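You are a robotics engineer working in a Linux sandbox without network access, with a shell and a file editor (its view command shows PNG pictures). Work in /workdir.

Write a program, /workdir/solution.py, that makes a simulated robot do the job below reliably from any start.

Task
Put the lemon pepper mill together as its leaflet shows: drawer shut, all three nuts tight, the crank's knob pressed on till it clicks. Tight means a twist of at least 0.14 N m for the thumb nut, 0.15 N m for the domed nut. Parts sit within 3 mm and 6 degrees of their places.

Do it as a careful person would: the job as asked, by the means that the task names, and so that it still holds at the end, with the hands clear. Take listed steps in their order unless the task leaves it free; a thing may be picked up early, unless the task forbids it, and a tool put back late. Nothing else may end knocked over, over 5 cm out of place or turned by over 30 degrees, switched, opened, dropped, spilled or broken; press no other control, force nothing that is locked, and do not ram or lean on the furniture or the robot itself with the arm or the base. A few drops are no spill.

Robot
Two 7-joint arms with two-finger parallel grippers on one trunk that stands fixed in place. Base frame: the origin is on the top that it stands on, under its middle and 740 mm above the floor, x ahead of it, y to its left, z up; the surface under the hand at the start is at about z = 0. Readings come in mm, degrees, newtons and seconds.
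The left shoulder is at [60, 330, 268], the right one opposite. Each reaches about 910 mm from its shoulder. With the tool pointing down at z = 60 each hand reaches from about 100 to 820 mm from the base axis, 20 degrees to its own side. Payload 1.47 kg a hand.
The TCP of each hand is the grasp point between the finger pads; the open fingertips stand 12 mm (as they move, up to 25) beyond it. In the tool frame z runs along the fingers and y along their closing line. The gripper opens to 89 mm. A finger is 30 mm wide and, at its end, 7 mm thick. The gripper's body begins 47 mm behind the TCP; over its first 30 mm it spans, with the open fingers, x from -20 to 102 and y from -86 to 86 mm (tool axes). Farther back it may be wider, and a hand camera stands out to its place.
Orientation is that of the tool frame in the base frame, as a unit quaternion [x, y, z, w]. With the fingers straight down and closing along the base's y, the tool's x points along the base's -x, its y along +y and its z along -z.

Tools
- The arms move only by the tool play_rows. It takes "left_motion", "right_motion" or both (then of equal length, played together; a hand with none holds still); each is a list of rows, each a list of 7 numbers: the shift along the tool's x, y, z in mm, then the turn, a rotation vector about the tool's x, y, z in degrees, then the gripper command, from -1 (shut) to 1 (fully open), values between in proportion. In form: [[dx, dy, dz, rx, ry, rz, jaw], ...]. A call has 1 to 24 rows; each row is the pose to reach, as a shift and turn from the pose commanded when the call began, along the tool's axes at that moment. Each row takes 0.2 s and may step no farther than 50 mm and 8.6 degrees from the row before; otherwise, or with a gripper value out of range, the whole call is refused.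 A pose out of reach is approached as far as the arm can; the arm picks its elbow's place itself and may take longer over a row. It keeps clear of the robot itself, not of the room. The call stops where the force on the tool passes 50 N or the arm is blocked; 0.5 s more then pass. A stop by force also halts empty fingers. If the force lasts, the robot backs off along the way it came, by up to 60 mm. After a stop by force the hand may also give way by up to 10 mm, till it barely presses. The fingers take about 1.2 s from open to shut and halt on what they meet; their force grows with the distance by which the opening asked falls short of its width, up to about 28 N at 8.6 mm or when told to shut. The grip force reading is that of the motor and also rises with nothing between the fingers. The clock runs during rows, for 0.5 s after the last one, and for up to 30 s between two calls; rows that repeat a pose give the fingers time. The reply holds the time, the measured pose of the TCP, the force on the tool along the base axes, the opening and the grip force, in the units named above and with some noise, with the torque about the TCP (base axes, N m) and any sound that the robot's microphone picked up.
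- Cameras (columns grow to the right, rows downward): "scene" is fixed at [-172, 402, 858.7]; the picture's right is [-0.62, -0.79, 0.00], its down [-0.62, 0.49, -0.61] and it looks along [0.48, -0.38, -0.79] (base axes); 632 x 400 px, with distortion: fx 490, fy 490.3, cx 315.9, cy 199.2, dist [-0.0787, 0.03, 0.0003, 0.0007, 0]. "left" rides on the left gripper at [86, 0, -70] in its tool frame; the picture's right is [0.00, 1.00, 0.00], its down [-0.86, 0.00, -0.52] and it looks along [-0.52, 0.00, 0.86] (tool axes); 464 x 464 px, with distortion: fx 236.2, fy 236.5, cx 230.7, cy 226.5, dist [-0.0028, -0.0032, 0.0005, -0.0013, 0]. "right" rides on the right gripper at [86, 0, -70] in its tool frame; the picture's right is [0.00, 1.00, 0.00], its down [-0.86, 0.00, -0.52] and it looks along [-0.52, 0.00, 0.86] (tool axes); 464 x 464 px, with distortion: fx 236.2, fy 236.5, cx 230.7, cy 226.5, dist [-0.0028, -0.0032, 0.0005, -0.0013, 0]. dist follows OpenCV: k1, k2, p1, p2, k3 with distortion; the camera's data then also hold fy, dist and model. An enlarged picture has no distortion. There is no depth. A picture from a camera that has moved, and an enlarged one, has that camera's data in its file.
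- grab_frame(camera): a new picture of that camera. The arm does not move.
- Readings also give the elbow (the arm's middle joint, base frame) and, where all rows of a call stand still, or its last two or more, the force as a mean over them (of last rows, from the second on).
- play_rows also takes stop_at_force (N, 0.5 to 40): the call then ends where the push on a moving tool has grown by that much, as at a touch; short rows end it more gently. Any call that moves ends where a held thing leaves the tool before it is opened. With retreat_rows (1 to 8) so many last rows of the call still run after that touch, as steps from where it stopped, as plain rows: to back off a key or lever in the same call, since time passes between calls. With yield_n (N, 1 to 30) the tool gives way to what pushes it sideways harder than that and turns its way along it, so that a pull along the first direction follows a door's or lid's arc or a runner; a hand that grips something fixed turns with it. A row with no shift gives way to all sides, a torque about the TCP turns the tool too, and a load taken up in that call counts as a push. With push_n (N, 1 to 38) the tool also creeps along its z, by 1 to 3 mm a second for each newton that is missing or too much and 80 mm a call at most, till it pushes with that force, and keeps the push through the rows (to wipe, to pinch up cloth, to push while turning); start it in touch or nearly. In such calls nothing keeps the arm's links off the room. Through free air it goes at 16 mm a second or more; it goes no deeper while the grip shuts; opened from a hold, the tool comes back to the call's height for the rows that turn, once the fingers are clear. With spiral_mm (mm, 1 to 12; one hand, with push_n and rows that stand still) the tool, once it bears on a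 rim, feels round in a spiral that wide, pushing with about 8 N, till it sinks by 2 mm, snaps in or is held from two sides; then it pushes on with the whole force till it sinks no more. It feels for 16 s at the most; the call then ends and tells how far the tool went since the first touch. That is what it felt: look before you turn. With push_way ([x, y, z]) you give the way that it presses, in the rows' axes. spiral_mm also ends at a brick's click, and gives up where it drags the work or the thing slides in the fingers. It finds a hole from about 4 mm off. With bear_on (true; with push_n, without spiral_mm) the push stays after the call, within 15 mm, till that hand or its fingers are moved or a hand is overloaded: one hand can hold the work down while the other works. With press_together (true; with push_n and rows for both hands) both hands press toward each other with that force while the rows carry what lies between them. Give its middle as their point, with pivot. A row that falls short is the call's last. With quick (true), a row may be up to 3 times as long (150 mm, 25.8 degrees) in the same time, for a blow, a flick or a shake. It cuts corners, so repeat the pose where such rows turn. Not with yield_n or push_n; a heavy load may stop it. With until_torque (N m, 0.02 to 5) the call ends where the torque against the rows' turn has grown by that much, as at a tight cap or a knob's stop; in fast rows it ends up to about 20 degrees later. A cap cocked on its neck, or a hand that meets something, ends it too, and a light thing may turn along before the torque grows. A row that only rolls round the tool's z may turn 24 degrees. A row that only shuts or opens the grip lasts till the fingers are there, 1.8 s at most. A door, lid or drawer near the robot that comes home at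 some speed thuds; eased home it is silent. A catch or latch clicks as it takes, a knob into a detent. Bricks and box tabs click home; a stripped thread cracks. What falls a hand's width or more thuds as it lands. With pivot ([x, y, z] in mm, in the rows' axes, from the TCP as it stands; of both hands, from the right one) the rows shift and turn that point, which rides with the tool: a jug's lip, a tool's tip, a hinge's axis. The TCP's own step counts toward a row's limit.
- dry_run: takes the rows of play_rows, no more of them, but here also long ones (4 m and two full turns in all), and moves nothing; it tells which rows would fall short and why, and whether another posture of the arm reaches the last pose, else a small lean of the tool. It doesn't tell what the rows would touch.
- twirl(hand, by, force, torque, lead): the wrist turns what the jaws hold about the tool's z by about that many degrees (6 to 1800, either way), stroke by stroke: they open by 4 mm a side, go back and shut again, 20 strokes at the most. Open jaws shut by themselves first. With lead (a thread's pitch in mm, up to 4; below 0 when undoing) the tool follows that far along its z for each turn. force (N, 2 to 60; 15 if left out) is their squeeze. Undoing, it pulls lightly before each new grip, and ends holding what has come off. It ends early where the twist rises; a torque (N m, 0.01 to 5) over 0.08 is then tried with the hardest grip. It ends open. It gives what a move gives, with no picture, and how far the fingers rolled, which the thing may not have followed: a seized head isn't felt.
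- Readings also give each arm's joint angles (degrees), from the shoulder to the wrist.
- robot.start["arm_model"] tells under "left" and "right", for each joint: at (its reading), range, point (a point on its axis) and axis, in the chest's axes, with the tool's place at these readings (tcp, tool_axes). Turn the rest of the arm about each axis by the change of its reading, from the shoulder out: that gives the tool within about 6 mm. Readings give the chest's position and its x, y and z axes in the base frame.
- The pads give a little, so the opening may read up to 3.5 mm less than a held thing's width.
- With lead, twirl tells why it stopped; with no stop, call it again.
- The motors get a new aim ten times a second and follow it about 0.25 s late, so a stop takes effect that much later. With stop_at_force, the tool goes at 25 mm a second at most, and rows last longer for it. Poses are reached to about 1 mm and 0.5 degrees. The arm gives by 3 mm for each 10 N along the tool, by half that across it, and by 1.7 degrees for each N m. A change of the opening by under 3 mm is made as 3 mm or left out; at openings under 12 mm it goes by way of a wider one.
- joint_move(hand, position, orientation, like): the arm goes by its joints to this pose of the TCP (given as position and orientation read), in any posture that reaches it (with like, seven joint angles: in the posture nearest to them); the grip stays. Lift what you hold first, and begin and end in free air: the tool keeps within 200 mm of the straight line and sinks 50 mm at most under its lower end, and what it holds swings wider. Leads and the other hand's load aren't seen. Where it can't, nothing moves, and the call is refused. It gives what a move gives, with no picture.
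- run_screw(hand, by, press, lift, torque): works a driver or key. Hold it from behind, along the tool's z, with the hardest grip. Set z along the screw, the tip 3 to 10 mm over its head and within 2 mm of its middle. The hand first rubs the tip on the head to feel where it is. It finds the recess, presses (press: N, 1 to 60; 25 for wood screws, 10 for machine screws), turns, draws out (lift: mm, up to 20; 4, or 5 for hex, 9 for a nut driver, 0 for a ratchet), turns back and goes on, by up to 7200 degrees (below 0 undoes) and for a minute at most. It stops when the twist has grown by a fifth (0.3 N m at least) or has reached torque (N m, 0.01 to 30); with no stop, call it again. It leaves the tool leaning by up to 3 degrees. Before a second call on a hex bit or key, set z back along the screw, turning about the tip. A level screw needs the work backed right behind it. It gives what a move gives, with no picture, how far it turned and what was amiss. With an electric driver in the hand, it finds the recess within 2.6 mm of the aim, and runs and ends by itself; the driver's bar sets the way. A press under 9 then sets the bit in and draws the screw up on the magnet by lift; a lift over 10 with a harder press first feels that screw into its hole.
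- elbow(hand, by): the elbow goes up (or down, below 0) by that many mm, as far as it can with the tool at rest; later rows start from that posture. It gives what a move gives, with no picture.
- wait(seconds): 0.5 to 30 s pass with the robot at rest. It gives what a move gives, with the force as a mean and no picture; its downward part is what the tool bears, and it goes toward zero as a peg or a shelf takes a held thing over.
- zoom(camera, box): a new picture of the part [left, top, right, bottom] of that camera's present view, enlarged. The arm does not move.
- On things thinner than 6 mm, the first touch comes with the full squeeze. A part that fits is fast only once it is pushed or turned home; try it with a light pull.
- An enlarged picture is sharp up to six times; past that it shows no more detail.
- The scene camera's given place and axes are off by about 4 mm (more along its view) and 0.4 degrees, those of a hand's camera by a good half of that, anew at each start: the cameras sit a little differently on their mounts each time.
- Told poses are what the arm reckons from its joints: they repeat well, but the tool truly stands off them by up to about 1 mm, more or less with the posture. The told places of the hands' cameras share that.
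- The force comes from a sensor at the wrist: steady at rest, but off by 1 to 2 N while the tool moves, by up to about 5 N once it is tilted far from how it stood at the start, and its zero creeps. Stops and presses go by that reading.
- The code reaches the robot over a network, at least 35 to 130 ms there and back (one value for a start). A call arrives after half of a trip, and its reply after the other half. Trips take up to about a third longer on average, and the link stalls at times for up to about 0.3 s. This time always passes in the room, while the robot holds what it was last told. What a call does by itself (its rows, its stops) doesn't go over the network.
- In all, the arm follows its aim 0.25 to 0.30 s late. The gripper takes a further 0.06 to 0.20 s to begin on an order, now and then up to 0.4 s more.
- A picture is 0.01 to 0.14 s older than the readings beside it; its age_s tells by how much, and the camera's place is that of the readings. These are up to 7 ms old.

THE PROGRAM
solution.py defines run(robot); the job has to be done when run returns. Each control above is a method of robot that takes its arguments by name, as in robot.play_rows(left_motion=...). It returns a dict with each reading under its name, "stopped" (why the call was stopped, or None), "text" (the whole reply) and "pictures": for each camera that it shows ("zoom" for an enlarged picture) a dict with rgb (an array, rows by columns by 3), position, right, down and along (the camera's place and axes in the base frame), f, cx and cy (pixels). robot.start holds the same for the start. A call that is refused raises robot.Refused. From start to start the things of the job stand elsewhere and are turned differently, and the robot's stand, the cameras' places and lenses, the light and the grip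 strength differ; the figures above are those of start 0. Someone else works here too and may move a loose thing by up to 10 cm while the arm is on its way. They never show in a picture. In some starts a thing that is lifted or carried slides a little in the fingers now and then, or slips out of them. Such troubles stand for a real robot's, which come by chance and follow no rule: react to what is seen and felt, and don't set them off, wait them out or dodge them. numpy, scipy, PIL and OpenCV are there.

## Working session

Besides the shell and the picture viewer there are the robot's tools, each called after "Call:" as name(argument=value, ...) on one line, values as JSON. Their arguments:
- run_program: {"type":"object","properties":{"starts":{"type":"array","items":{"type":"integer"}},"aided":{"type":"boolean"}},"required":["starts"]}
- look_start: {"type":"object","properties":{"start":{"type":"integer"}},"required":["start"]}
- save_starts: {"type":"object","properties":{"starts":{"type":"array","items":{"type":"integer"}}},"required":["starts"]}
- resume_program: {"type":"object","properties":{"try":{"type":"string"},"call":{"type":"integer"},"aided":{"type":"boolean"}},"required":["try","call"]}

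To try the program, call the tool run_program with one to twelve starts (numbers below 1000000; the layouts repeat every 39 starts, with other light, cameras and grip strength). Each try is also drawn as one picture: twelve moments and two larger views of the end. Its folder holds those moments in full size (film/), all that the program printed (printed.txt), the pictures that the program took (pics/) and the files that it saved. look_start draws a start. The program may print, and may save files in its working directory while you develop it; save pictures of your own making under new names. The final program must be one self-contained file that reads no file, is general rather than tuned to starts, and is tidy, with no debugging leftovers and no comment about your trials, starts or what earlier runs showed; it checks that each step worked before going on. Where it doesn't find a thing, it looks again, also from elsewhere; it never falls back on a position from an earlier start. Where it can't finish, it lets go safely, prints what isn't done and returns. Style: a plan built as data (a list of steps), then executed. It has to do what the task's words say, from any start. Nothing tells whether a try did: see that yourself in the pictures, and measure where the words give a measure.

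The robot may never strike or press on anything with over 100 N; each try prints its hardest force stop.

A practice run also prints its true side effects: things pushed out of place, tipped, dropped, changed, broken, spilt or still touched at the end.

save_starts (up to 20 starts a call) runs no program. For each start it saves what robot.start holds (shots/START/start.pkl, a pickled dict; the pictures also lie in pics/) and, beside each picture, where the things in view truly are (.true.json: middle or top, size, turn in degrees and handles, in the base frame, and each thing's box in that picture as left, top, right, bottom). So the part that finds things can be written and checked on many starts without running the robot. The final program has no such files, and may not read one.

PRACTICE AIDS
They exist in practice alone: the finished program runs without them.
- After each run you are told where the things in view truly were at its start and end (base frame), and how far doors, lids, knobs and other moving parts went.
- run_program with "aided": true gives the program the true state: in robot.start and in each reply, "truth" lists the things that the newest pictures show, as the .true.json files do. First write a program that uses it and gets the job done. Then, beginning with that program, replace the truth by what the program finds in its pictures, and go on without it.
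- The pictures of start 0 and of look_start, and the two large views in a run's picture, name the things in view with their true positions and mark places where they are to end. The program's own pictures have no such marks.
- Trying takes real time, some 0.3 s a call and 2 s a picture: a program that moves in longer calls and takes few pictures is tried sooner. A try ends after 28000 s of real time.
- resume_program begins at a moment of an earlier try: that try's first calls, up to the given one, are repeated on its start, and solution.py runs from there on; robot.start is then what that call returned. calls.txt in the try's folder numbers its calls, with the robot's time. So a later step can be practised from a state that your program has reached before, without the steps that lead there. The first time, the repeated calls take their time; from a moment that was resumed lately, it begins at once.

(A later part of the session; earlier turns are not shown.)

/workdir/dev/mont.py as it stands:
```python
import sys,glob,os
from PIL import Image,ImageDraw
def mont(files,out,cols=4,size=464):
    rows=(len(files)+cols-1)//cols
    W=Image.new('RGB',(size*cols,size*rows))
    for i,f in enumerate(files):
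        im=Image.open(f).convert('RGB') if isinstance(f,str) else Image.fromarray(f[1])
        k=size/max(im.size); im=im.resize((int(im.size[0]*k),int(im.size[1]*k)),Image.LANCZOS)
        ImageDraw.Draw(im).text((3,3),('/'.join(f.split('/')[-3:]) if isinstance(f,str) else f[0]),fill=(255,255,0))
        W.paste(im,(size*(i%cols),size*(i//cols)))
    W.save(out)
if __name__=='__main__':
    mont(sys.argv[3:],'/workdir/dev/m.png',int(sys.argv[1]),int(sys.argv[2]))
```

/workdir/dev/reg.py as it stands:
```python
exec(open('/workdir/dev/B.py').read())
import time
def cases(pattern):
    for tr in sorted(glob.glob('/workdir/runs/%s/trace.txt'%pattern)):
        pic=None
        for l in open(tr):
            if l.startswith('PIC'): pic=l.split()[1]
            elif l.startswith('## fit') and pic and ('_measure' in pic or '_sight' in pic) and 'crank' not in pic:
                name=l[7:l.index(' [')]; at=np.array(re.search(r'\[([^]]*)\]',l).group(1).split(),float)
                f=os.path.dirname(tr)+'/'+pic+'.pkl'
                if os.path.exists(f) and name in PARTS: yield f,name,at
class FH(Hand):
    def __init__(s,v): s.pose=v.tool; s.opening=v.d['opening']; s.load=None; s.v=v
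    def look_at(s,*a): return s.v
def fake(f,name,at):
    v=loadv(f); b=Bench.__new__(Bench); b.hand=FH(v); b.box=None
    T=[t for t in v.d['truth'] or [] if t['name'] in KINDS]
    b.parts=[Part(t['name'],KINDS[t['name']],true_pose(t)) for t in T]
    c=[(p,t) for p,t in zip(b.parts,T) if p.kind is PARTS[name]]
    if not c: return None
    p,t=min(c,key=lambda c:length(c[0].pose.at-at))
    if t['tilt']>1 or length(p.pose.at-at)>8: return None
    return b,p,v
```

```bash
cd /workdir && cat src/30_vision.py src/40_find.py
```

```text
# ---------------------------------------------------------------- measuring in pictures

class View:
    """An undistorted picture and the pose of the camera that took it."""

    def __init__(self, picture, told, mount_error):
        self.rgb = picture["rgb"]
        self.focal = picture["f"]
        self.middle = np.array([picture["cx"], picture["cy"]])
        self.told = told
        self.correct(mount_error)
        red, green, blue = cv2.split(np.log(self.rgb.astype(np.float32) + 12))
        self.tones = cv2.merge([cv2.GaussianBlur((red + green + blue) / 3, (0, 0), 0.9),
                                cv2.GaussianBlur(red - green, (0, 0), 1.2),
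                                cv2.GaussianBlur(blue - green, (0, 0), 1.2)])

    def correct(self, mount_error):
        self.camera = self.told @ Pose(mount_error[:3], turned(mount_error[3:]))

    def project(self, points):
        seen = (points - self.camera.at) @ self.camera.axes
        return self.middle + self.focal * seen[..., :2] / np.maximum(seen[..., 2:], 1.0)

    def shows(self, pixels, border=3):
        return ((pixels > border) & (pixels < np.array(self.rgb.shape[1::-1]) - 1 - border)).all(-1)

    def sample(self, pixels):
        """Brightness, redness and blueness (all logarithmic) at an array of rows of pixels."""
        return cv2.remap(self.tones, pixels.astype(np.float32), None, cv2.INTER_LINEAR,
                         borderMode=cv2.BORDER_REPLICATE)

    def scale(self, point):
        """Pixels for each mm at a point."""
        return self.focal / max(1.0, (point - self.camera.at) @ self.camera.axes[:, 2])

    def nearest_edges(self, edges, reach):
        """For each sample of the edges: the best edge within reach (pixels), its normal, whether there is one."""
        pixels = self.project(edges)
        spot, along = pixels[:, 0], pixels[:, 1] - pixels[:, 0]
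        along /= np.linalg.norm(along, axis=1, keepdims=True) + 1e-9
        normal = along[:, ::-1] * [1, -1]
        steps = np.arange(-np.ceil(reach) - 1.5, np.ceil(reach) + 1.6, 0.5)
        track = spot[:, None] + steps[None, :, None] * normal[:, None]
        tones = sum(self.sample(track + k * along[:, None]) for k in (-2, 0, 2)) / 3
        slope = np.linalg.norm((tones[:, 4:] - tones[:, :-4]) * TONE_WEIGHTS, axis=2)
        before, here, after, steps = slope[:, :-2], slope[:, 1:-1], slope[:, 2:], steps[3:-3]
        worth = ((here >= before) & (here > after) & (here > 0.05)) * np.sqrt(here) * np.exp(-0.5 * (steps / reach) ** 2)
        best = np.arange(len(spot)), worth.argmax(1)
        found = (worth[best] > 0) & self.shows(spot)
        bend = np.minimum(before[best] - 2 * here[best] + after[best], -1e-6)
        offset = np.where(found, steps[best[1]] + 0.25 * (before[best] - after[best]) / bend, 0)
        return spot + offset[:, None] * normal, normal, found

    def contrast_across(self, edges):
        """How much the picture differs between the two sides of the edges."""
        spot, normal, found = self.nearest_edges(edges, 2.0)
        sides = self.sample(spot[:, None] + [[-4], [4]] * normal[:, None])
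        return float(np.mean(found * np.minimum(0.8, np.linalg.norm((sides[:, 0] - sides[:, 1]) * TONE_WEIGHTS, axis=1))))


TONE_WEIGHTS = np.array([1.0, 2.0, 1.2], np.float32)


def fit(views, model, spread, reach):
    """Find the values for which model(values), a list of edges for each view, lies on the pictures' edges.

    The values start at zero and are expected within their spread; reach is the search range in mm.
    Returns them with the share of the samples that ended on an edge.
    """
    stiffness = 1 / np.array(spread, float) ** 2
    values = np.zeros(len(spread))
    scales = [view.scale(edges[:, 0].mean(0)) for view, edges in zip(views, model(values))]
    for span in np.geomspace(reach, 0.4, 6):
        shown = model(values)
        reaches = [max(2.0, span * scale) for scale in scales]
        hits = [view.nearest_edges(edges, r) for view, edges, r in zip(views, shown, reaches)]
        goal, normal, found = (np.concatenate(column) for column in zip(*hits))
        slack = np.concatenate([np.full(len(edges), r / 3) for edges, r in zip(shown, reaches)])

        def misses(trial):
            pixels = [view.project(edges[:, 0]) for view, edges in zip(views, model(trial))]
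            return ((np.concatenate(pixels) - goal) * normal).sum(1)

        miss = misses(values)
        slopes = np.stack([(misses(values + 0.01 * unit) - miss) / 0.01 for unit in np.eye(len(values))], 1)
        change = np.zeros(len(values))
        for soft in (3, 3, 2, 2, 1, 1, 1, 1):
            weighted = slopes.T * found / (1 + ((miss + slopes @ change) / (soft * slack)) ** 2) ** 2
            change = -np.linalg.solve(weighted @ slopes + np.diag(stiffness), weighted @ miss + stiffness * values)
        values = values + change
    inside = np.concatenate([view.shows(view.project(edges[:, 0])) for view, edges in zip(views, model(values))])
    on_edge = found & (np.abs(misses(values)) < 2 * slack)
    return values, on_edge.sum() / max(inside.sum(), 0.5 * len(inside))


def fit_pose(views, edges, guess, spread, reach):
    """The pose of a part near a guess, and how well it fits. Edges are given for each view.

    The spread tells how far off the guess may be along and about the part's own axes.
    """
    free = np.flatnonzero(spread)

    def pose(values):
        change = np.zeros(6)
        change[free] = values
        return guess @ Pose(change[:3], turned(change[3:]))

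    values, quality = fit(views, lambda trial: list(map(pose(trial).carry, edges)), np.array(spread)[free], reach)
    return pose(values), quality


def best_of(fits):
    return max(fits, key=lambda fitted: fitted[-1])


def fit_upright(view, kind, edges, guess, reach):
    """The pose of a part whose height is known, and how well it fits."""
    return fit_pose([view], [edges], guess, (5, 5, 0, 0, 0, 10 if kind.symmetry else 0), reach)


def search_upright(view, kind, edges_at, guess, reach):
    """The best of the fits from guesses all round one, for a single fit may catch on the wrong edges.

    The function edges_at gives the edges to be seen of the part in a pose.
    """
    def tried(edges, start, reach):
        pose, quality = fit_upright(view, kind, edges, start, reach)
        return pose, quality, quality ** 4 * view.contrast_across(pose.carry(edges))

    def round_about(pose, jump):
        edges = edges_at(pose)
        return [tried(edges, pose, jump)] + [tried(edges, pose @ flat(*jump * heading(way)), jump / 2)
                                             for way in range(0, 360, 60)]

    twists = {0: [0], 90: [0, -18, 18, -36, 36]}.get(kind.symmetry, [0, -5, 5])
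    best = best_of(fitted for twist in twists for fitted in round_about(guess @ flat(yaw=twist), 0.7 * reach))
    return best_of([best, *round_about(best[0], 2.0), *round_about(guess, 1.5)])[:2]


def fit_mount(views, edges, guess):
    """The error of the camera's mount, from pictures of one upright part taken from several sides."""
    def model(values):
        for view in views:
            view.correct(values[3:])
        return [(guess @ flat(values[0], values[1], 0, values[2])).carry(edges)] * len(views)

    values, quality = fit(views, model, [5, 5, 5, 2, 2, 2, 0.25, 0.25, 0.25], 9.0)
    return values[3:], guess @ flat(values[0], values[1], 0, values[2]), quality


# ---------------------------------------------------------------- finding things on the table

CELL = 3.0
GRID = np.stack(np.meshgrid(np.arange(-60, 780, CELL), np.arange(-600, 1000, CELL), indexing="ij"), -1)
BEFORE_ROBOT = (np.abs(GRID - [260, 0]) < [160, 320]).all(-1)


def disk(radius):
    return cv2.getStructuringElement(cv2.MORPH_ELLIPSE, (2 * radius + 1,) * 2)


def on_grid(view, image, z):
    """What an image of the view holds above each cell of the grid at a height; zero outside of it."""
    camera, (right, down) = view.camera, view.middle
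    lens = np.array([[view.focal, 0, right], [0, view.focal, down], [0, 0, 1]])
    plane = np.array([[0, CELL, 0], [CELL, 0, 0], np.append(GRID[0, 0], z) - camera.at]).T
    return cv2.warpPerspective(image.astype(np.float32), lens @ camera.axes.T @ plane, GRID.shape[1::-1],
                               flags=cv2.INTER_LINEAR | cv2.WARP_INVERSE_MAP)


def pooled(views, images, z):
    """The mean of one image for each view above each cell, and how many views show the cell."""
    count = sum(on_grid(view, np.ones(view.rgb.shape[:2]), z) for view in views)
    return sum(on_grid(view, image, z) for view, image in zip(views, images)) / np.maximum(count, 1), count


def tone_of_table(views):
    shown = [on_grid(view, np.ones(view.rgb.shape[:2]), 0) * BEFORE_ROBOT > 0.99 for view in views]
    return np.median(np.concatenate([on_grid(view, view.tones, 0)[cells] for view, cells in zip(views, shown)]), 0)


def tell_table(view, table_tone):
    """Mark the pixels of a view that show the bare table, and rate all tones against these."""
    brightness, redness, blueness = cv2.split(view.tones - table_tone)
    alike = (redness < 0.12) & (np.abs(blueness) < 0.14)
    rough = cv2.GaussianBlur(np.abs(brightness - cv2.GaussianBlur(brightness, (0, 0), 1.5)), (0, 0), 1.5)
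    grain, exposure = (np.median(rough[alike]), np.median(brightness[alike])) if alike.mean() > 0.03 else (0, 0)
    covered = cv2.morphologyEx((~alike | (rough > max(0.008, 2.8 * grain))).astype(np.uint8), cv2.MORPH_CLOSE, disk(5))
    for contour in cv2.findContours(covered, cv2.RETR_LIST, cv2.CHAIN_APPROX_SIMPLE)[0]:
        if cv2.minEnclosingCircle(contour)[1] < 40:
            cv2.fillConvexPoly(covered, cv2.convexHull(contour), 1)
    view.bare = covered == 0
    view.plain = alike & (rough < 0.02)
    view.contrast = view.tones - table_tone - np.float32([exposure, 0, 0])


def sightings(views, kind, allowed):
    """The best places, with scores, where the views show a part's colour on its edges and the table round it."""
    likeness = [np.exp(-0.5 * (((view.contrast - kind.tone) / [0.35, 0.08, 0.12]) ** 2).sum(2)) for view in views]
    likeness = [cv2.dilate(image * ~view.plain, disk(2)) for view, image in zip(views, likeness)]
    edges, foot, around, rim = kind.edges[::2, 0].copy(), kind.contour(-6, 3), kind.contour(9, 0), 45
    edges[:, 2] = np.round(edges[:, 2] / 4) * 4
    layers = {z: pooled(views, likeness, z)[0] for z in set(edges[:, 2])}
    layers[3] = pooled(views, [~view.bare for view in views], 3)[0]
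    layers[0] = np.minimum(1, 2.5 * pooled(views, [view.plain for view in views], 0)[0])
    layers = {z: np.pad(layer, rim) for z, layer in layers.items()}
    rows, columns = GRID.shape[:2]

    def mean_at(points, yaw):
        cells = np.round(flat(yaw=yaw).carry(points)[:, :2] / CELL).astype(int) + rim
        return sum(layers[z][i:i + rows, j:j + columns] for (i, j), z in zip(cells, points[:, 2])) / len(points)

    best, best_yaw = np.zeros((rows, columns)), np.zeros((rows, columns))
    for yaw in range(0, int(kind.symmetry), 4) if kind.symmetry > 90 else [0]:
        score = mean_at(edges, yaw) * mean_at(foot, yaw) * mean_at(around, yaw) ** 3 * allowed
        best_yaw[score > best] = yaw
        best = np.maximum(best, score)
    found = []
    while len(found) < 4 and best.max() > max([0.15] + [0.7 * score for score, _ in found]):
        cell = np.unravel_index(best.argmax(), best.shape)
        found.append((best[cell], flat(*GRID[cell], 0, best_yaw[cell])))
        best[np.linalg.norm(GRID - GRID[cell], axis=2) < 30] = 0
    return found


def find(views, kind, allowed):
    """The pose of a part in the allowed cells of the grid, or None."""
    found = []
    for score, pose in sightings(views, kind, allowed):
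        showing = [view for view in views if view.shows(view.project(pose.carry(kind.edges[:, 0]))).mean() > 0.8]
        showing = sorted(showing, key=lambda view: length(view.camera.at - pose.at))[:3]
        for guess in [pose, pose @ flat(yaw=180)] if kind is BOX else [pose]:
            fits = [fit_upright(view, kind, kind.edges_from(guess.inverse().carry(view.camera.at)), guess, 6.0)
                    for view in showing] or [(guess, 0.0)]
            quality = np.mean([quality for _, quality in fits])
            found.append((score * (0.3 + quality), best_of(fits)[0]))
    log('find', kind.name, [(round(float(s), 2), p.at[:2].round().tolist(), round(p.yaw)) for s, p in found])  # DEV
    FOUND[:] = sorted(found, key=lambda f: -f[0])  # DEV
    return max(found, key=lambda sighting: sighting[0])[1] if found else None


def cells_near(discs, distance):
    """The cells of the grid within a distance of any of the discs."""
    cells = np.zeros(GRID.shape[:2], np.uint8)
    for x, y, radius, _ in discs:
        row, column = np.round(([x, y] - GRID[0, 0]) / CELL)
        cv2.circle(cells, (int(column), int(row)), int(round((radius + distance) / CELL)), 1, -1)
    return cells > 0


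def opened(cells, width):
    """The cells without what is narrower than a width."""
    square = np.ones((int(width / CELL) | 1,) * 2, np.uint8)
    return cv2.morphologyEx(cells.astype(np.uint8), cv2.MORPH_OPEN, square, borderValue=0) > 0


def widened(cells, distance):
    return cv2.dilate(cells.astype(np.uint8), disk(int(distance / CELL))) > 0


def map_table(views, known):
    """The cells in which there is table, and discs for all that stands on it besides the known discs.

    Very wide things are leaflets that lean back; wide ones are taken to be as high as a pot, the others as a glass.
    """
    share, count = pooled(views, [~view.bare for view in views], 8)
    bare = (count > 0.99) & (share < 0.85)
    strips = np.flatnonzero(bare.sum(0) * CELL > 150)
    inside = np.minimum(GRID[..., 1] - GRID[0, strips[0], 1], GRID[0, strips[-1], 1] - GRID[..., 1])
    unknown = (inside > 20) & ~bare & ~cells_near(known, 20)
    leaflets = opened(unknown & (GRID[..., 0] > 300), 150)
    things = opened(unknown & (count > 0.99), 15) & ~widened(leaflets, 12)
    things |= widened(things & ~widened(opened(things, 39), 12), 9)       # only a part of a clear glass shows
    tops = things * np.where(widened(opened(things, 75), 24), 110.0, 66.0)
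    tops[leaflets] = np.minimum(270, 12 + 1.8 * CELL * leaflets.cumsum(0))[leaflets]
    spots, tops = GRID[::3, ::3], tops[::3, ::3]
    return (inside > 0) & (count > 0.99), np.column_stack([spots[tops > 0], np.full((tops > 0).sum(), 6.5), tops[tops > 0]])
```

```bash
cd /workdir && cat src/50_hand.py src/95_dev.py src/96_truth.py; cat dev/mk.sh dev/ed.py dev/hl.sh dev/tr.sh dev/rs.sh dev/x.sh dev/B.py dev/S.py
```

```text
# ---------------------------------------------------------------- a hand

FULL_OPENING = 89.0
CAMERA_MOUNT = Pose(np.array([85.6, 0.0, -70.0]), turned([0, -31.13, 0]) @ turned([0, 0, 90]))
WRIST_BEHIND, WRIST_ASIDE = 247.0, 76.0
MOST_ROLL = 158.0


def fingertip(opening):
    """How far the fingertips stand beyond the TCP; they swing on links of 55 mm."""
    return float(np.sqrt(55 ** 2 - (opening / 2 - 8.9) ** 2) - 29.8)


@cache
def gripper_points(opening):
    """Points on the outside of the gripper and its camera, in the tool's frame."""
    half, tip = opening / 2, fingertip(opening)
    knuckle = 52 + 0.39 * opening
    blocks = [((-16, 16), (half, half + 7), (tip - 40, tip)),
              ((-9, 9), (half + 14, half + 14), (tip - 40, tip - 9)),
              ((-15, 15), (half + 18, half + 18), (tip - 50, tip - 39)),
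              ((-7, 7), (half + 20, half + 36), (tip - 50, tip - 50)),
              ((-7, 7), (half + 36, knuckle), (-35 - 0.15 * opening,) * 2),
              ((-24, 24), (0, 51), (-40, -40)),
              ((-38, 38), (0, 51), (-110, -110)),
              ((-58, -34), (0, 16), (-78, -78)),
              ((-58, -58), (0, 16), (-118, -118)),
              ((40, 70), (0, 7), (-80, -80)),
              ((72, 100), (0, 15), (-54, -54)),
              ((107, 107), (0, 15), (-80, -70))]
    points = np.concatenate([
        np.stack(np.meshgrid(*[np.linspace(a, b, 1 + int(np.ceil((b - a) / 9))) for a, b in block]), -1).reshape(-1, 3)
        for block in blocks] + [circle(0, 0, z, 48, 8, (0, 180))[:, 0] for z in (-160, -220, -290)])
    return np.concatenate([points, points * [1, -1, 1]])


class Hand:
    """One arm with its gripper and camera."""

    def __init__(self, robot, side):
        self.robot, self.side = robot, side
        self.model = robot.start["arm_model"][side]
        self.chest = np.array(robot.start["chest position"], float)
        self.shoulder = self.chest + self.model["point"][0]
        self.outward = np.sign(self.shoulder[1])
        self.lens = robot.start["pictures"][side]
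        self.mount_error = np.zeros(6)
        self.table_tone = None
        self.jaw = 1.0
        self.load, self.hold, self.held = None, None, None       # a part, its hold, its pose in the tool's frame
        self.note(robot.start)

    # readings

    def note(self, reply, aim=None):
        """Take the readings of a reply, and keep track of the commanded pose, which is not among them."""
        def reading(name):
            return reply[f"{self.side}_{name}"]

        self.pose = Pose(np.array(reading("position"), float), Rotation.from_quat(reading("orientation")).as_matrix())
        self.force, self.torque = np.array(reading("force"), float), np.array(reading("torque"), float)
        self.opening, self.joints = reading("gripper_width"), np.array(reading("joint angles"), float)
        self.stopped, self.text = reply["stopped"], reply["text"]
        trace(self)  # DEV
        if aim is None or self.stopped:
            self.aim, self.readings = self.pose, 1
        else:
            self.aim = aim

    def rest(self, seconds=0.5):
        self.note(self.robot.wait(seconds=seconds), self.aim)

    def twist(self):
        """The torque that resists a clockwise turn, as a mean of some readings."""
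        readings = [self.torque[2]]
        for _ in range(2):
            self.rest()
            readings.append(self.torque[2])
        return float(np.mean(readings))

    # reach

    def shape(self):
        """Points on the outside of the gripper and of what it holds, in the tool's frame."""
        points = gripper_points(round(self.opening))
        return np.concatenate([points, self.held.carry(self.load.kind.contour())]) if self.load else points

    def roll_at(self, pose):
        """The angle of the last joint in the plain posture: 0 with the camera away from the shoulder."""
        return wrap(bearing(pose.carry([0, 0, -WRIST_BEHIND]) - self.shoulder) - 180 - pose.yaw)

    def stretch_at(self, pose):
        """The distance from the shoulder to the wrist."""
        way = pose.carry([0, 0, -WRIST_BEHIND]) - self.shoulder
        along = way @ pose.axes[:, 2]
        return float(np.hypot(along, length(way - along * pose.axes[:, 2]) - WRIST_ASIDE))

    def reaches(self, *poses):
        return all(148 < self.stretch_at(pose) < 636 and abs(self.roll_at(pose)) < MOST_ROLL for pose in poses)

    def strain_at(self, pose):
        """A cost for coming near to the limits of the arm."""
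        stretch, out = self.stretch_at(pose), length((pose.at - self.shoulder)[:2])
        return (self.roll_at(pose) / 120) ** 2 + max(0, stretch - 600, 180 - stretch, (240 - out) / 3) / 10

    def around(self, swing, distance, z):
        """The tool pointing down at a bearing and distance from the shoulder, the camera on its far side."""
        return pointing_down(*(self.shoulder + distance * heading(swing))[:2], z, swing - 180)

    def forward(self, joints):
        """The tool's pose at these joint angles, and its motion for each degree of each joint."""
        link, points, axes = Pose(self.chest, np.eye(3)), [], []
        for angle, zero, point, axis in zip(joints, self.model["at"], self.model["point"], self.model["axis"]):
            points.append(link.carry(point))
            axes.append(link.axes @ axis)
            turn = turned(np.multiply(axis, angle - zero))
            link = link @ Pose(point - turn @ point, turn)
        tool = link @ Pose(np.array(self.model["tcp"]), np.array(self.model["tool_axes"]).T)
        return tool, np.vstack([np.radians(np.cross(axes, tool.at - np.array(points))).T, np.array(axes).T])

    def plain_posture(self, pose):
        """Joint angles for a pose with the elbow up and the arm in one upright plane."""
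        sense = np.sign(self.model["axis"][0][2])
        joints = np.array([sense * bearing(pose.at - self.shoulder), -20, 0, 120, 0, 80, sense * self.roll_at(pose)])
        for _ in range(30):
            tool, motion = self.forward(joints)
            motion[:, 2] = 0
            error = np.concatenate([pose.at - tool.at, turn_of(pose.axes @ tool.axes.T)])
            step = motion.T @ np.linalg.solve(motion @ motion.T + 0.01 * np.eye(6), error)
            joints = joints + step * min(1.0, 15 / (np.abs(step).max() + 1e-9))
        return joints

    # motion

    def rows(self, poses):
        """The rows for these poses; their turns run on smoothly past half a turn."""
        back, last, rows = self.aim.inverse(), np.zeros(3), []
        for pose in poses:
            step = back @ pose
            turn = turn_of(step.axes)
            last = min([turn, turn * (1 - 360 / max(length(turn), 1e-9))], key=lambda way: length(way - last))
            rows.append([*map(float, step.at), *map(float, last), self.jaw])
        return {f"{self.side}_motion": rows}

    def can_follow(self, poses):
        verdict = self.robot.dry_run(**self.rows(poses))["text"]
        if "fall short" in verdict: log('DRY', self.side, len(poses), ps(poses[-1]), 'stretch %.0f roll %.0f' % (self.stretch_at(poses[-1]), self.roll_at(poses[-1])), verdict.replace('\n', ' | '))  # DEV
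        return "fall short" not in verdict

    def play(self, poses, **options):
        """One call through these poses, a row each."""
        self.note(self.robot.play_rows(**self.rows(poses), **options), None if "push_n" in options else poses[-1])

    def follow(self, corners, stride=36.0, turn=8.0, **options):
        """Go through the poses on straight lines. Returns False if the motion was stopped."""
        poses, last = [], self.aim
        for corner in corners:
            angle = length(turn_of(last.axes.T @ corner.axes))
            count = int(np.ceil(max(length(corner.at - last.at) / stride, angle / turn, 0.01)))
            poses += [last.toward(corner, (k + 1) / count) for k in range(count)]
            last = corner
        for first in range(0, len(poses), 24):
            self.play(poses[first:first + 24], **options)
            if self.stopped:
                return False
            if length(self.pose.at - self.aim.at) > 12 or length(turn_of(self.pose.axes.T @ self.aim.axes)) > 4:
                self.aim, self.readings = self.pose, 1
                raise Trouble(f"the {self.side} arm fell short of its pose")
        return True

    def move(self, *corners, **options):
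        """Go through free air."""
        if not self.follow(corners, **options):
            raise Trouble(f"the {self.side} hand was stopped: {self.stopped}")
        self.readings = min(self.readings + 1, 4)
        far = length(self.pose.at - self.aim.at) > 2
        self.aim = self.aim.toward(self.pose, 1 if far else 1 / self.readings)

    def settle(self, pose, within=0.35):
        """Come to rest as near to a pose as the joints' friction allows."""
        for attempt in range(6):
            self.move(*([pose.raised(1.5)] if attempt else []), pose, stride=12)
            if length((self.pose.at - pose.at)[:2]) < within:
                return

    def feel(self, pose, force=4.0, stride=4.0):
        """Go toward a pose till something is met. Returns whether something was."""
        return not self.follow([pose], stride=stride, stop_at_force=force)

    def swing(self, pose):
        """Go to a pose in free air by the joints, ending in the plain posture."""
        quaternion = Rotation.from_matrix(pose.axes).as_quat()
        self.note(self.robot.joint_move(hand=self.side, position=pose.at.tolist(), orientation=quaternion.tolist(),
                                        like=self.plain_posture(pose).tolist()), pose)

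    def open_to(self, opening):
        self.jaw = float(np.clip(2 * opening / FULL_OPENING - 1, -1, 1))
        self.play([self.aim])

    # pictures

    def hides(self, points):
        """Which of the points, in the tool's frame, lie in the fingers or the body of the gripper."""
        x, y, z = np.moveaxis(points, -1, 0)
        out, tip = np.abs(y) - self.opening / 2, fingertip(self.opening)
        return (np.abs(x) < 17) & (out > 1.5) & (out < 17 + (tip - z) / 3) & (z < tip + 1) | (np.abs(x) < 25) & (z < -39)

    def overview(self):
        """A picture of all that the camera sees before the fingers."""
        lens = self.lens
        half = 0.59 * lens["f"]
        return self.picture([lens["cx"] - half, 0, lens["cx"] + half, 2 * half])

    def picture(self, box):
        """An enlarged picture of a part of the camera's view, taken at rest."""
        self.rest()
        reply = self.robot.zoom(camera=self.side, box=[float(side) for side in box])
        shot = reply["pictures"]["zoom"]
        axes = Rotation.from_matrix(np.array([shot["right"], shot["down"], shot["along"]]).T).as_matrix()
        told = Pose(self.pose.at + axes @ CAMERA_MOUNT.axes.T @ CAMERA_MOUNT.at, axes)
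        keep(self, reply, told)  # DEV
        return View(shot, told, self.mount_error)

    def look_at(self, points, margin=10.0):
        """An enlarged picture of these points with a margin (mm) round them."""
        lens = self.lens
        size = min(lens["rgb"].shape[:2])
        seen = (self.pose @ CAMERA_MOUNT).inverse().carry(np.reshape(points, (-1, 3)))
        depth = np.maximum(seen[:, 2:], 20)
        pixels = [lens["cx"], lens["cy"]] + lens["f"] * seen[:, :2] / depth
        low, high = np.clip(pixels.min(0), 0, size), np.clip(pixels.max(0), 0, size)
        half = np.clip((high - low).max() / 2 + lens["f"] * margin / depth.mean(), size / 12, size / 2 - 8)
        middle = np.clip((low + high) / 2, half, size - half)
        return self.picture([*(middle - half), *(middle + half)])


import pickle, sys
np.set_printoptions(precision=2, suppress=True, linewidth=200)
COUNT = [0, 0]; LAST = [None]
def caller():
    f = sys._getframe(2); names = []
    while f and f.f_code.co_name != 'run' and len(names) < 7:
        names.append(f.f_code.co_name); f = f.f_back
    return [n for n in names if n not in ('note', 'play', 'picture', 'look_at', '<lambda>', '<listcomp>')]
def trace(h):
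    ex = [l for l in h.text.split('\n') if not l.startswith(('left_', 'right_', 'chest')) and 'joints allow' not in l]
    with open('trace.txt', 'a') as f:
        print(ex[0], h.side[0], '<'.join(caller()[:4]), h.pose.at, 'yaw %.1f' % h.pose.yaw, 'F', h.force, 'T', h.torque, 'w', h.opening, 'j', h.joints.round().astype(int), ' | '.join(ex[1:]), file=f)
def keep(h, reply, told):
    COUNT[0] += 1; LAST[0] = reply.get('truth')
    name = 'v%03d_%s' % (COUNT[0], caller()[0] if caller() else 'x')
    with open('trace.txt', 'a') as f: print('PIC', name, file=f)
    pickle.dump(dict(shot=reply['pictures']['zoom'], told=(told.at, told.axes), err=h.mount_error, truth=reply.get('truth'), tool=(h.pose.at, h.pose.axes), opening=h.opening, side=h.side), open(name + '.pkl', 'wb'))
def log(*a):
    with open('trace.txt', 'a') as f: print('##', *a, file=f)
def ps(p): return '%s yaw %.1f tilt %.1f' % (p.at, p.yaw, np.degrees(np.arccos(min(1, abs(p.axes[2, 2])))))
FOUND = []


KINDS = {'mill box': BOX, 'mill drawer': DRAWER, 'ring burr': RING, 'burr shaft': SHAFT, 'copper hopper': HOPPER, 'setting collar': COLLAR, 'crank': CRANK, 'thumb nut': THUMB_NUT, 'domed nut': DOMED_NUT, 'crank knob': KNOB}
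def true_pose(t):
    p = flat(t['centre'][0], t['centre'][1], t['foot_top_z'][0], t['yaw'])
    if t['name'] == 'mill drawer': p = p @ flat(0, -29)
    if t['name'] == 'crank': p = p @ flat(-35, 0)
    return p
def note_fit(view, part, edges, pose, quality):
    T = [t for t in (LAST[0] or []) if KINDS.get(t['name']) is part.kind]; s = ''
    if T:
        t = min(T, key=lambda t: length(true_pose(t).at - pose.at)); p = true_pose(t)
        s = 'TRUE-est %s dyaw %.1f tilt %s' % (p.at - pose.at, wrap(p.yaw - pose.yaw, part.kind.symmetry) if part.kind.symmetry else 0, t['tilt'])
    log('fit', part.name, ps(pose), 'q %.2f n %d' % (quality, len(edges)), 'moved', pose.at - part.pose.at, '%.1f' % wrap(pose.yaw - part.pose.yaw), s)
    pickle.dump(pose.carry(edges), open('e%03d.pkl' % COUNT[0], 'wb'))
def resumed(robot): return robot.start['t'] > 0
def pp(p): return None if p is None else (p.at, p.axes)
def up(p): return None if p is None else Pose(*p)
def dev_step(bench, number, step):
    import time
    bench.hands[0].rest()
    t = bench.hands[0].text.split('\n')[0]
    log('STEP', number, step.what, t, 'cpu %.0f' % time.process_time())
    H = bench.hands
    pickle.dump(dict(number=number, parts=[(pp(p.pose), p.fitted) for p in bench.parts], hands=[(h.mount_error, h.table_tone, h.jaw, h.model, h.lens) for h in H],
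                     hand=H.index(bench.hand) if bench.hand else None, helper=H.index(bench.helper) if bench.helper else None,
                     rest={k: getattr(bench, k) for k in ('clutter', 'on_table', 'kept_free', 'surveys')}), open('state%02d.pkl' % number, 'wb'))
    return number >= STOP_AT
STOP_AT = 99
def dev_start(robot):
    if not resumed(robot): return 0
    d = pickle.load(open('/workdir/dev/resume.pkl', 'rb'))
    robot.start['arm_model'] = {s: h[3] for s, h in zip(SURVEY, d['hands'])}; robot.start['pictures'] = {s: h[4] for s, h in zip(SURVEY, d['hands'])}
    return d['number']
def dev_restore(bench, first):
    if not first: return
    d = pickle.load(open('/workdir/dev/resume.pkl', 'rb'))
    for part, (p, f) in zip(bench.parts, d['parts']): part.pose, part.fitted = up(p), f
    for h, v in zip(bench.hands, d['hands']): h.mount_error, h.table_tone, h.jaw = v[:3]
    bench.hand = None if d['hand'] is None else bench.hands[d['hand']]; bench.helper = None if d['helper'] is None else bench.hands[d['helper']]
    for k, v in d['rest'].items(): setattr(bench, k, v)
#!/bin/bash
# dev build: numbered sources + optional extra file
cd /workdir; cat src/[0-9]*.py $@ > solution.py; python3 -c "import ast;ast.parse(open('solution.py').read())"
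class F:
    def __init__(s,n):
        import glob; s.p=glob.glob('/workdir/src/%s*'%n)[0]; s.t=open(s.p).read()
    def __enter__(s): return s
    def __exit__(s,a,*r):
        if a is None: open(s.p,'w').write(s.t)
    def rep(s,a,b,n=1):
        assert s.t.count(a)>=1 and (n is None or s.t.count(a)==n),(s.p,s.t.count(a),a); s.t=s.t.replace(a,b)
    def span(s,a,b,new):
        i=s.t.index(a); j=s.t.index(b,i+1) if b else len(s.t); s.t=s.t[:i]+new+s.t[j:]
#!/bin/bash
# headline log of a run: hl.sh run from to width
d=$(ls -d /workdir/runs/$1* | tail -1)
sed -n "/^## STEP ${2:-0} /,/^## STEP ${3:-99} /p" $d/trace.txt | grep '^##' | sed -E 's/  +/ /g; s/\[ /[/g; s/ \]/]/g; s/^## //; s/ tilt 0\.[0-9]//; s/ tilt 0$//; s/TRUE-est/T-e/' | cut -c1-${4:-200}
#!/bin/bash
# show trace of newest (or given) run without joints
d=$(ls -d /workdir/runs/${1:-[0-9]}* | tail -1); echo $d
sed -E 's/ j \[[^]]*\]//; s/follow<//; s/  +/ /g' $d/trace.txt | grep -v ' rest<\| __init__' | cut -c1-${2:-260}
#!/bin/bash
# prepare a resume: rs.sh rundir step
cd /workdir; d=$(ls -d runs/$1* | tail -1); cp $d/state$(printf %02d $2).pkl dev/resume.pkl
t=$(grep "^## STEP $2 " $d/trace.txt | sed -E 's/.*t: ([0-9.]+).*/\1/'); echo $d; grep " $t s" $d/calls.txt
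grep '^## x\|TROUB' /workdir/runs/$1*/trace.txt -h | sed -E 's/  +/ /g; s/## x //; s/\[ /[/'
exec(open('/workdir/dev/L.py').read().split("if __name__")[0])
class R:
    class Refused(Exception): pass
def load_bench(run,step):
    d=sorted(glob.glob('/workdir/runs/%s*'%run))[-1]; s=int(d.split('start')[-1])
    r=R(); r.start=pickle.load(open('/workdir/shots/%d/start.pkl'%(s%39),'rb')); r.start.setdefault('stopped',None); r.start.setdefault('text','')
    st=pickle.load(open(d+'/state%02d.pkl'%step,'rb'))
    r.start['arm_model']={s:h[3] for s,h in zip(SURVEY,st['hands'])}
    bench=Bench(r,[Part(n,k) for n,k in PARTS.items()])
    for part,(p,f) in zip(bench.parts,st['parts']): part.pose,part.fitted=up(p),f
    for h,v in zip(bench.hands,st['hands']): h.mount_error,h.table_tone,h.jaw=v[:3]
    bench.hand=bench.hands[st['hand']]
    for k,v in st['rest'].items(): setattr(bench,k,v)
    return bench
def draw(bench,extra=None,name=''):
    im=np.full((840,1600,3),60,np.uint8); im[cv2.resize(bench.on_table.astype(np.uint8),(1600,840))>0]=(60,110,90)
    P=lambda x,y:(int(y+600),int(x+60))
    for x,y,r,t in bench.clutter: cv2.circle(im,P(x,y),int(r),(200,120,40) if t==95 else (int(t*.9),)*3,-1)
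    for x,y,r,t in bench.robot_discs: cv2.circle(im,P(x,y),int(r),(255,255,255),2)
    for p in bench.parts:
        for x,y,r,t in p.discs: cv2.circle(im,P(x,y),int(r),(255,255,0),2)
    if extra is not None:
        for x,y,z in extra: cv2.circle(im,P(x,y),2,(255,0,255),-1)
    return (name,im[::-1,::-1][:,250:].copy())
exec(open('/workdir/dev/B.py').read())
def surveys(d):
    out=[];cur=[]
    for f in sorted(glob.glob(d+'/v*.pkl')):
        if f.endswith(('_x.pkl','_overview.pkl')): cur.append(f)
        elif cur: out.append(cur); cur=[]
    return out+([cur] if cur else [])
def load_survey(d,k=0):
    V=[loadv(f) for f in surveys(d)[k]]
    V=[v for v in V if v.tool.at[2]>300]
    for side in ('left','right'):
        W=[v for v in V if v.d['side']==side]; tone=tone_of_table(W)
        for v in W: tell_table(v,tone)
    return V
def true_parts(V):
    T={}
    for v in V:
        for t in v.d['truth'] or []: T[(t['name'],tuple(t['centre']))]=t
    return list(T.values())
```

```bash
cd /workdir && ls -t dev/*.py | head -12; grep -l "level" dev/*.py; f=$(ls -t $(grep -l "72, 0, 6\|72,0,6" dev/*.py) | head -1); echo $f; cat $f; cat dev/L.py; cat dev/t31.py
```

```text
dev/t33.py
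dev/t32.py
dev/S.py
dev/t31.py
dev/t30.py
dev/reg.py
dev/x_wall1.py
dev/x_wall.py
dev/x_thumb.py
dev/x_dome11.py
dev/x_dome10.py
dev/x_dome9.py
dev/x_dome10.py
dev/x_dome11.py
dev/x_dome11.py

TRUTH=[None]; V=[0]
_note=Hand.note
def note(self,reply,aim=None):
    TRUTH[0]=reply.get('truth') or TRUTH[0]; _note(self,reply,aim)
Hand.note=note
def TT():
    T={t['name']:t for t in TRUTH[0]}; return T['domed nut'],T['burr shaft'],T['crank']
def zz(a): return '%d/%d/%d'%(a['foot_top_z'][0],a['centre'][2],a['foot_top_z'][1])
def nn():
    a,b,c=TT(); return (a['yaw']-b['yaw'])%360
def tr():
    a,b,c=TT()
    return 'n %d cs %d c %d t %s %s %s z %s sh %s cr %s'%(nn(),wrap(c['yaw']-b['yaw'],90),c['yaw'],a['tilt'],b['tilt'],c['tilt'],zz(a),zz(b),zz(c))
def xwrench(hand,nut,start,torque,way=1,most=110,push=None,stepd=4):
    hand.move(start); idle=hand.twist(); grip(hand,nut); log('x grip',tr()); hit=False
    if push: hand.play([hand.aim]*12,push_n=push); log('x pushed',hand.force,hand.pose.at[2],tr())
    for turn in np.arange(stepd,most,stepd):
        if push: hand.play([hand.aim@flat(yaw=way*stepd/2),hand.aim@flat(yaw=way*stepd)])
        else: hand.follow([start@flat(yaw=way*turn)],turn=stepd/2+.1)
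        a=hand.torque[2]-idle; hand.rest(); b=hand.torque[2]-idle
        log('x',turn,'%.2f %.2f'%(a,b),hand.opening,hand.force,tr())
        if way*b>torque: hit=True; break
    if push: hand.play([hand.aim@flat(z=-push*.3)]*2)
    hand.open_to(nut.kind.hold.width+8); hand.rest(); hand.aim=hand.pose
    log('x open',tr())
    return hit
def xgrip(bench, step):
    crank=bench.part('crank')
    axis, discs = bench.part("shaft").pose.at, bench.obstacles(crank)
    choices = []
    for hand, aside, lean in product(bench.hands, range(-45, 46, 15), (60,)):
        toward, turner = crank.pose.yaw+180 + aside, bench.other(hand)
        tool = pointing_down(*crank.pose.carry([72,0,6]), toward, lean) @ flat(z=10-fingertip(20))
        outside = tool@flat(z=-40)
        distance = length((axis - turner.shoulder)[:2])
        if hand.side=='left' and hand.reaches(tool, outside) and abs(wrap(toward-bearing(axis-hand.shoulder)))<80:
            room = min(gap(pose.carry(gripper_points(36)), discs) for pose in (tool, outside))
            if room > 1:
                choices.append((hand.strain_at(tool) + 10 / room + abs(aside)/30, hand, [outside, tool]))
    log('x choices',len(choices),ps(crank.pose))
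    choice = bench.go_to_best(choices)
    h=bench.hand; h.open_to(36)
    h.feel(choice[2][1]); h.open_to(0); log('x gripped',h.opening,h.force,tr())
    pose=crank.pose
    for _ in range(2):
        level=flat(*pose.at[:2],126.0-(0.7 if V[0]%2 else 0),pose.yaw)
        h.move(level@pose.inverse()@h.aim,stride=2,turn=2); h.rest(); log('x level',h.force,tr())
        c=TT()[2]
        if c['tilt']==0 or c['foot_top_z'][0]>=125: break
        pose=level@pitched(c['tilt'])
    bench.helper = h; h.mount_error=np.zeros(6)
def xtighten(bench,step):
    nut, seat = bench.part(step.part), bench.part(step.base).pose @ step.seat
    middle = reach_round(bench, nut, [hand for hand in bench.hands if hand is not bench.helper])
    hand = bench.hand
    S=dict(total=0,last=nn()); log('x start',tr())
    def total():
        S['total']+=wrap(S['last']-nn()); S['last']=nn(); return S['total']
    def mid(): return middle.raised(-min(5.8,total()/360))
    for _ in range(20):
        if total()>2090: break
        by=min(130,2100-total()); m=mid(); hand.move(m@flat(yaw=wrap(m.yaw-hand.aim.yaw)))
        stroke(hand,nut,m@flat(yaw=-65),m@flat(0,0,by/360,by-65)); total()
    log('x total',total())
    xwrench(hand,nut,mid()@flat(yaw=-65),.3,1,125,None,6)
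    xwrench(hand,nut,mid()@flat(yaw=-65),.3,1,125,None,6)
    for k in range(4):
        m=mid(); hand.move(m@flat(yaw=wrap(m.yaw-hand.aim.yaw))); hand.move(m@flat(yaw=-65),turn=23); grip(hand,nut); T=[]
        for turn in (0,65): hand.follow([m@flat(yaw=turn)],turn=8 if k<4 else 23); T.append(hand.torque[2])
        hand.open_to(32); log('x force',total(),np.array(T),tr())
    xwrench(hand,nut,mid()@flat(yaw=65),1,-1,70,None,6)
def tr_thumb():
    return ' '.join('yaw %d z %s t %s'%(t['yaw'],zz(t),t['tilt']) for t in TRUTH[0] if t['name']=='thumb nut' and t['centre'][2]>40)
_run=run
def run(robot):
    global STOP_AT,ATTEMPTS,tr
    import os
    for v in range(1,9):
        try: os.mkdir('/workdir/dev/claim/%d'%v); break
        except FileExistsError: pass
    log('x variant',v); V[0]=v
    ATTEMPTS=2; T=replace(PLAN[15],action=xtighten)
    def orient(bench,step):
        sh=bench.part('shaft'); way=bearing(bench.hands[1].shoulder-sh.pose.at)
        sh.pose=min([sh.pose@flat(yaw=k) for k in (0,90,180,270)],key=lambda p:abs(wrap(p.yaw-way)))
    PLAN[:]=[PLAN[i] for i in (0,4,5,6)]+[Step('o',orient),PLAN[12],Step('grip',xgrip),PLAN[13],T,PLAN[16]]; ATTEMPTS=4
    STOP_AT=len(PLAN)-1
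    _run(robot)
import glob,sys,pickle,re,os
sys.path.insert(0,'/workdir/dev')
from mont import mont
exec(''.join(open(f).read() for f in sorted(glob.glob('/workdir/src/[0-9]*.py'))))
def log(*a):
    if VERBOSE: print('##',*a)
VERBOSE=False
def trace(h): pass
def loadv(f,err=None):
    d=pickle.load(open(f,'rb')); v=View(d['shot'],Pose(*d['told']),d['err'] if err is None else err); v.d=d; v.name='/'.join(f.split('/')[-2:])[:-4]; v.tool=Pose(*d['tool']); return v
def rundir(n): return sorted(glob.glob('/workdir/runs/%03d_*'%int(n)))[0]
def over(v,edges,col=(255,0,0)):
    im=cv2.resize(v.rgb,None,fx=2,fy=2,interpolation=cv2.INTER_CUBIC)
    for p in v.project(edges[:,0]):
        if abs(p).max()<1e4: cv2.circle(im,tuple(int(a) for a in np.round((p*2+.5)*16)),28,col,-1,cv2.LINE_AA,4)
    return (v.name,im)
import json
def layout(s):
    T={}
    for f in glob.glob(f'/workdir/shots/{s%39}/pics/*.true.json'):
        for t in json.load(open(f))['things']: T[(t['name'],tuple(t['centre']))]=t
    return list(T.values())
def truths(views):
    T={}
    for v in views:
        for t in v.d['truth'] or []: T[(t['name'],tuple(np.round(np.array(t['centre'][:2])/1000+0.0003,1)) if t['name'] in('thumb nut','leaflet') else 0)]=t
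    return list(T.values())
if __name__=='__main__':
    cols,size=int(sys.argv[1]),int(sys.argv[2])
    ims=[]
    for f in sys.argv[3:]:
        v=loadv(f); e=re.sub(r'v(\d+)_\w+.pkl',r'e\1.pkl',f)
        ims.append(over(v,pickle.load(open(e,'rb'))) if os.path.exists(e) else (v.name,v.rgb))
    mont(ims,'/workdir/dev/m.png',cols,size)
exec(open('/workdir/dev/reg.py').read())
rng=np.random.default_rng(int(sys.argv[2]) if len(sys.argv)>2 else 0)
def note_fit(view,part,edges,pose,q): Q[0]=q
Q=[0]
from collections import defaultdict
by=defaultdict(list)
for c in cases(sys.argv[3] if len(sys.argv)>3 else '0[345678]*'): by[PARTS[c[1]].name].append(c)
for k,C in by.items():
    if sys.argv[1]!='all' and not any(a in k for a in sys.argv[1].split(',')): continue
    E=[]; t0=time.time()
    for c in C[::max(1,len(C)//(40 if sys.argv[1]=='all' else 200))]:
        r=fake(*c)
        if not r: continue
        b,p,v=r; true=p.pose
        p.pose=true@flat(*rng.uniform(-2.5,2.5,2),0,rng.uniform(-1,1)*(45 if p.kind is SHAFT else 2 if p.kind is BOX else 6))
        try: b.measure(p); e=length((p.pose.at-true.at)[:2]); dy=abs(wrap(p.pose.yaw-true.yaw,p.kind.symmetry)) if p.kind.symmetry else 0
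        except Trouble: e,dy=99,0
        E.append((e,dy,Q[0],v.name))
    bad=[e for e in E if e[0]>2 or e[1]>(6 if 'shaft' in k else 2.2)]
    print(k,len(E),'bad',len(bad),'med %.2f'%np.median([e[0] for e in E]),'q',np.percentile([e[2] for e in E if e not in bad],[0,10,50]),'%.2fs'%((time.time()-t0)/len(E)),[('%.1f %.1f %.2f %s'%e) for e in bad[:5]])
```

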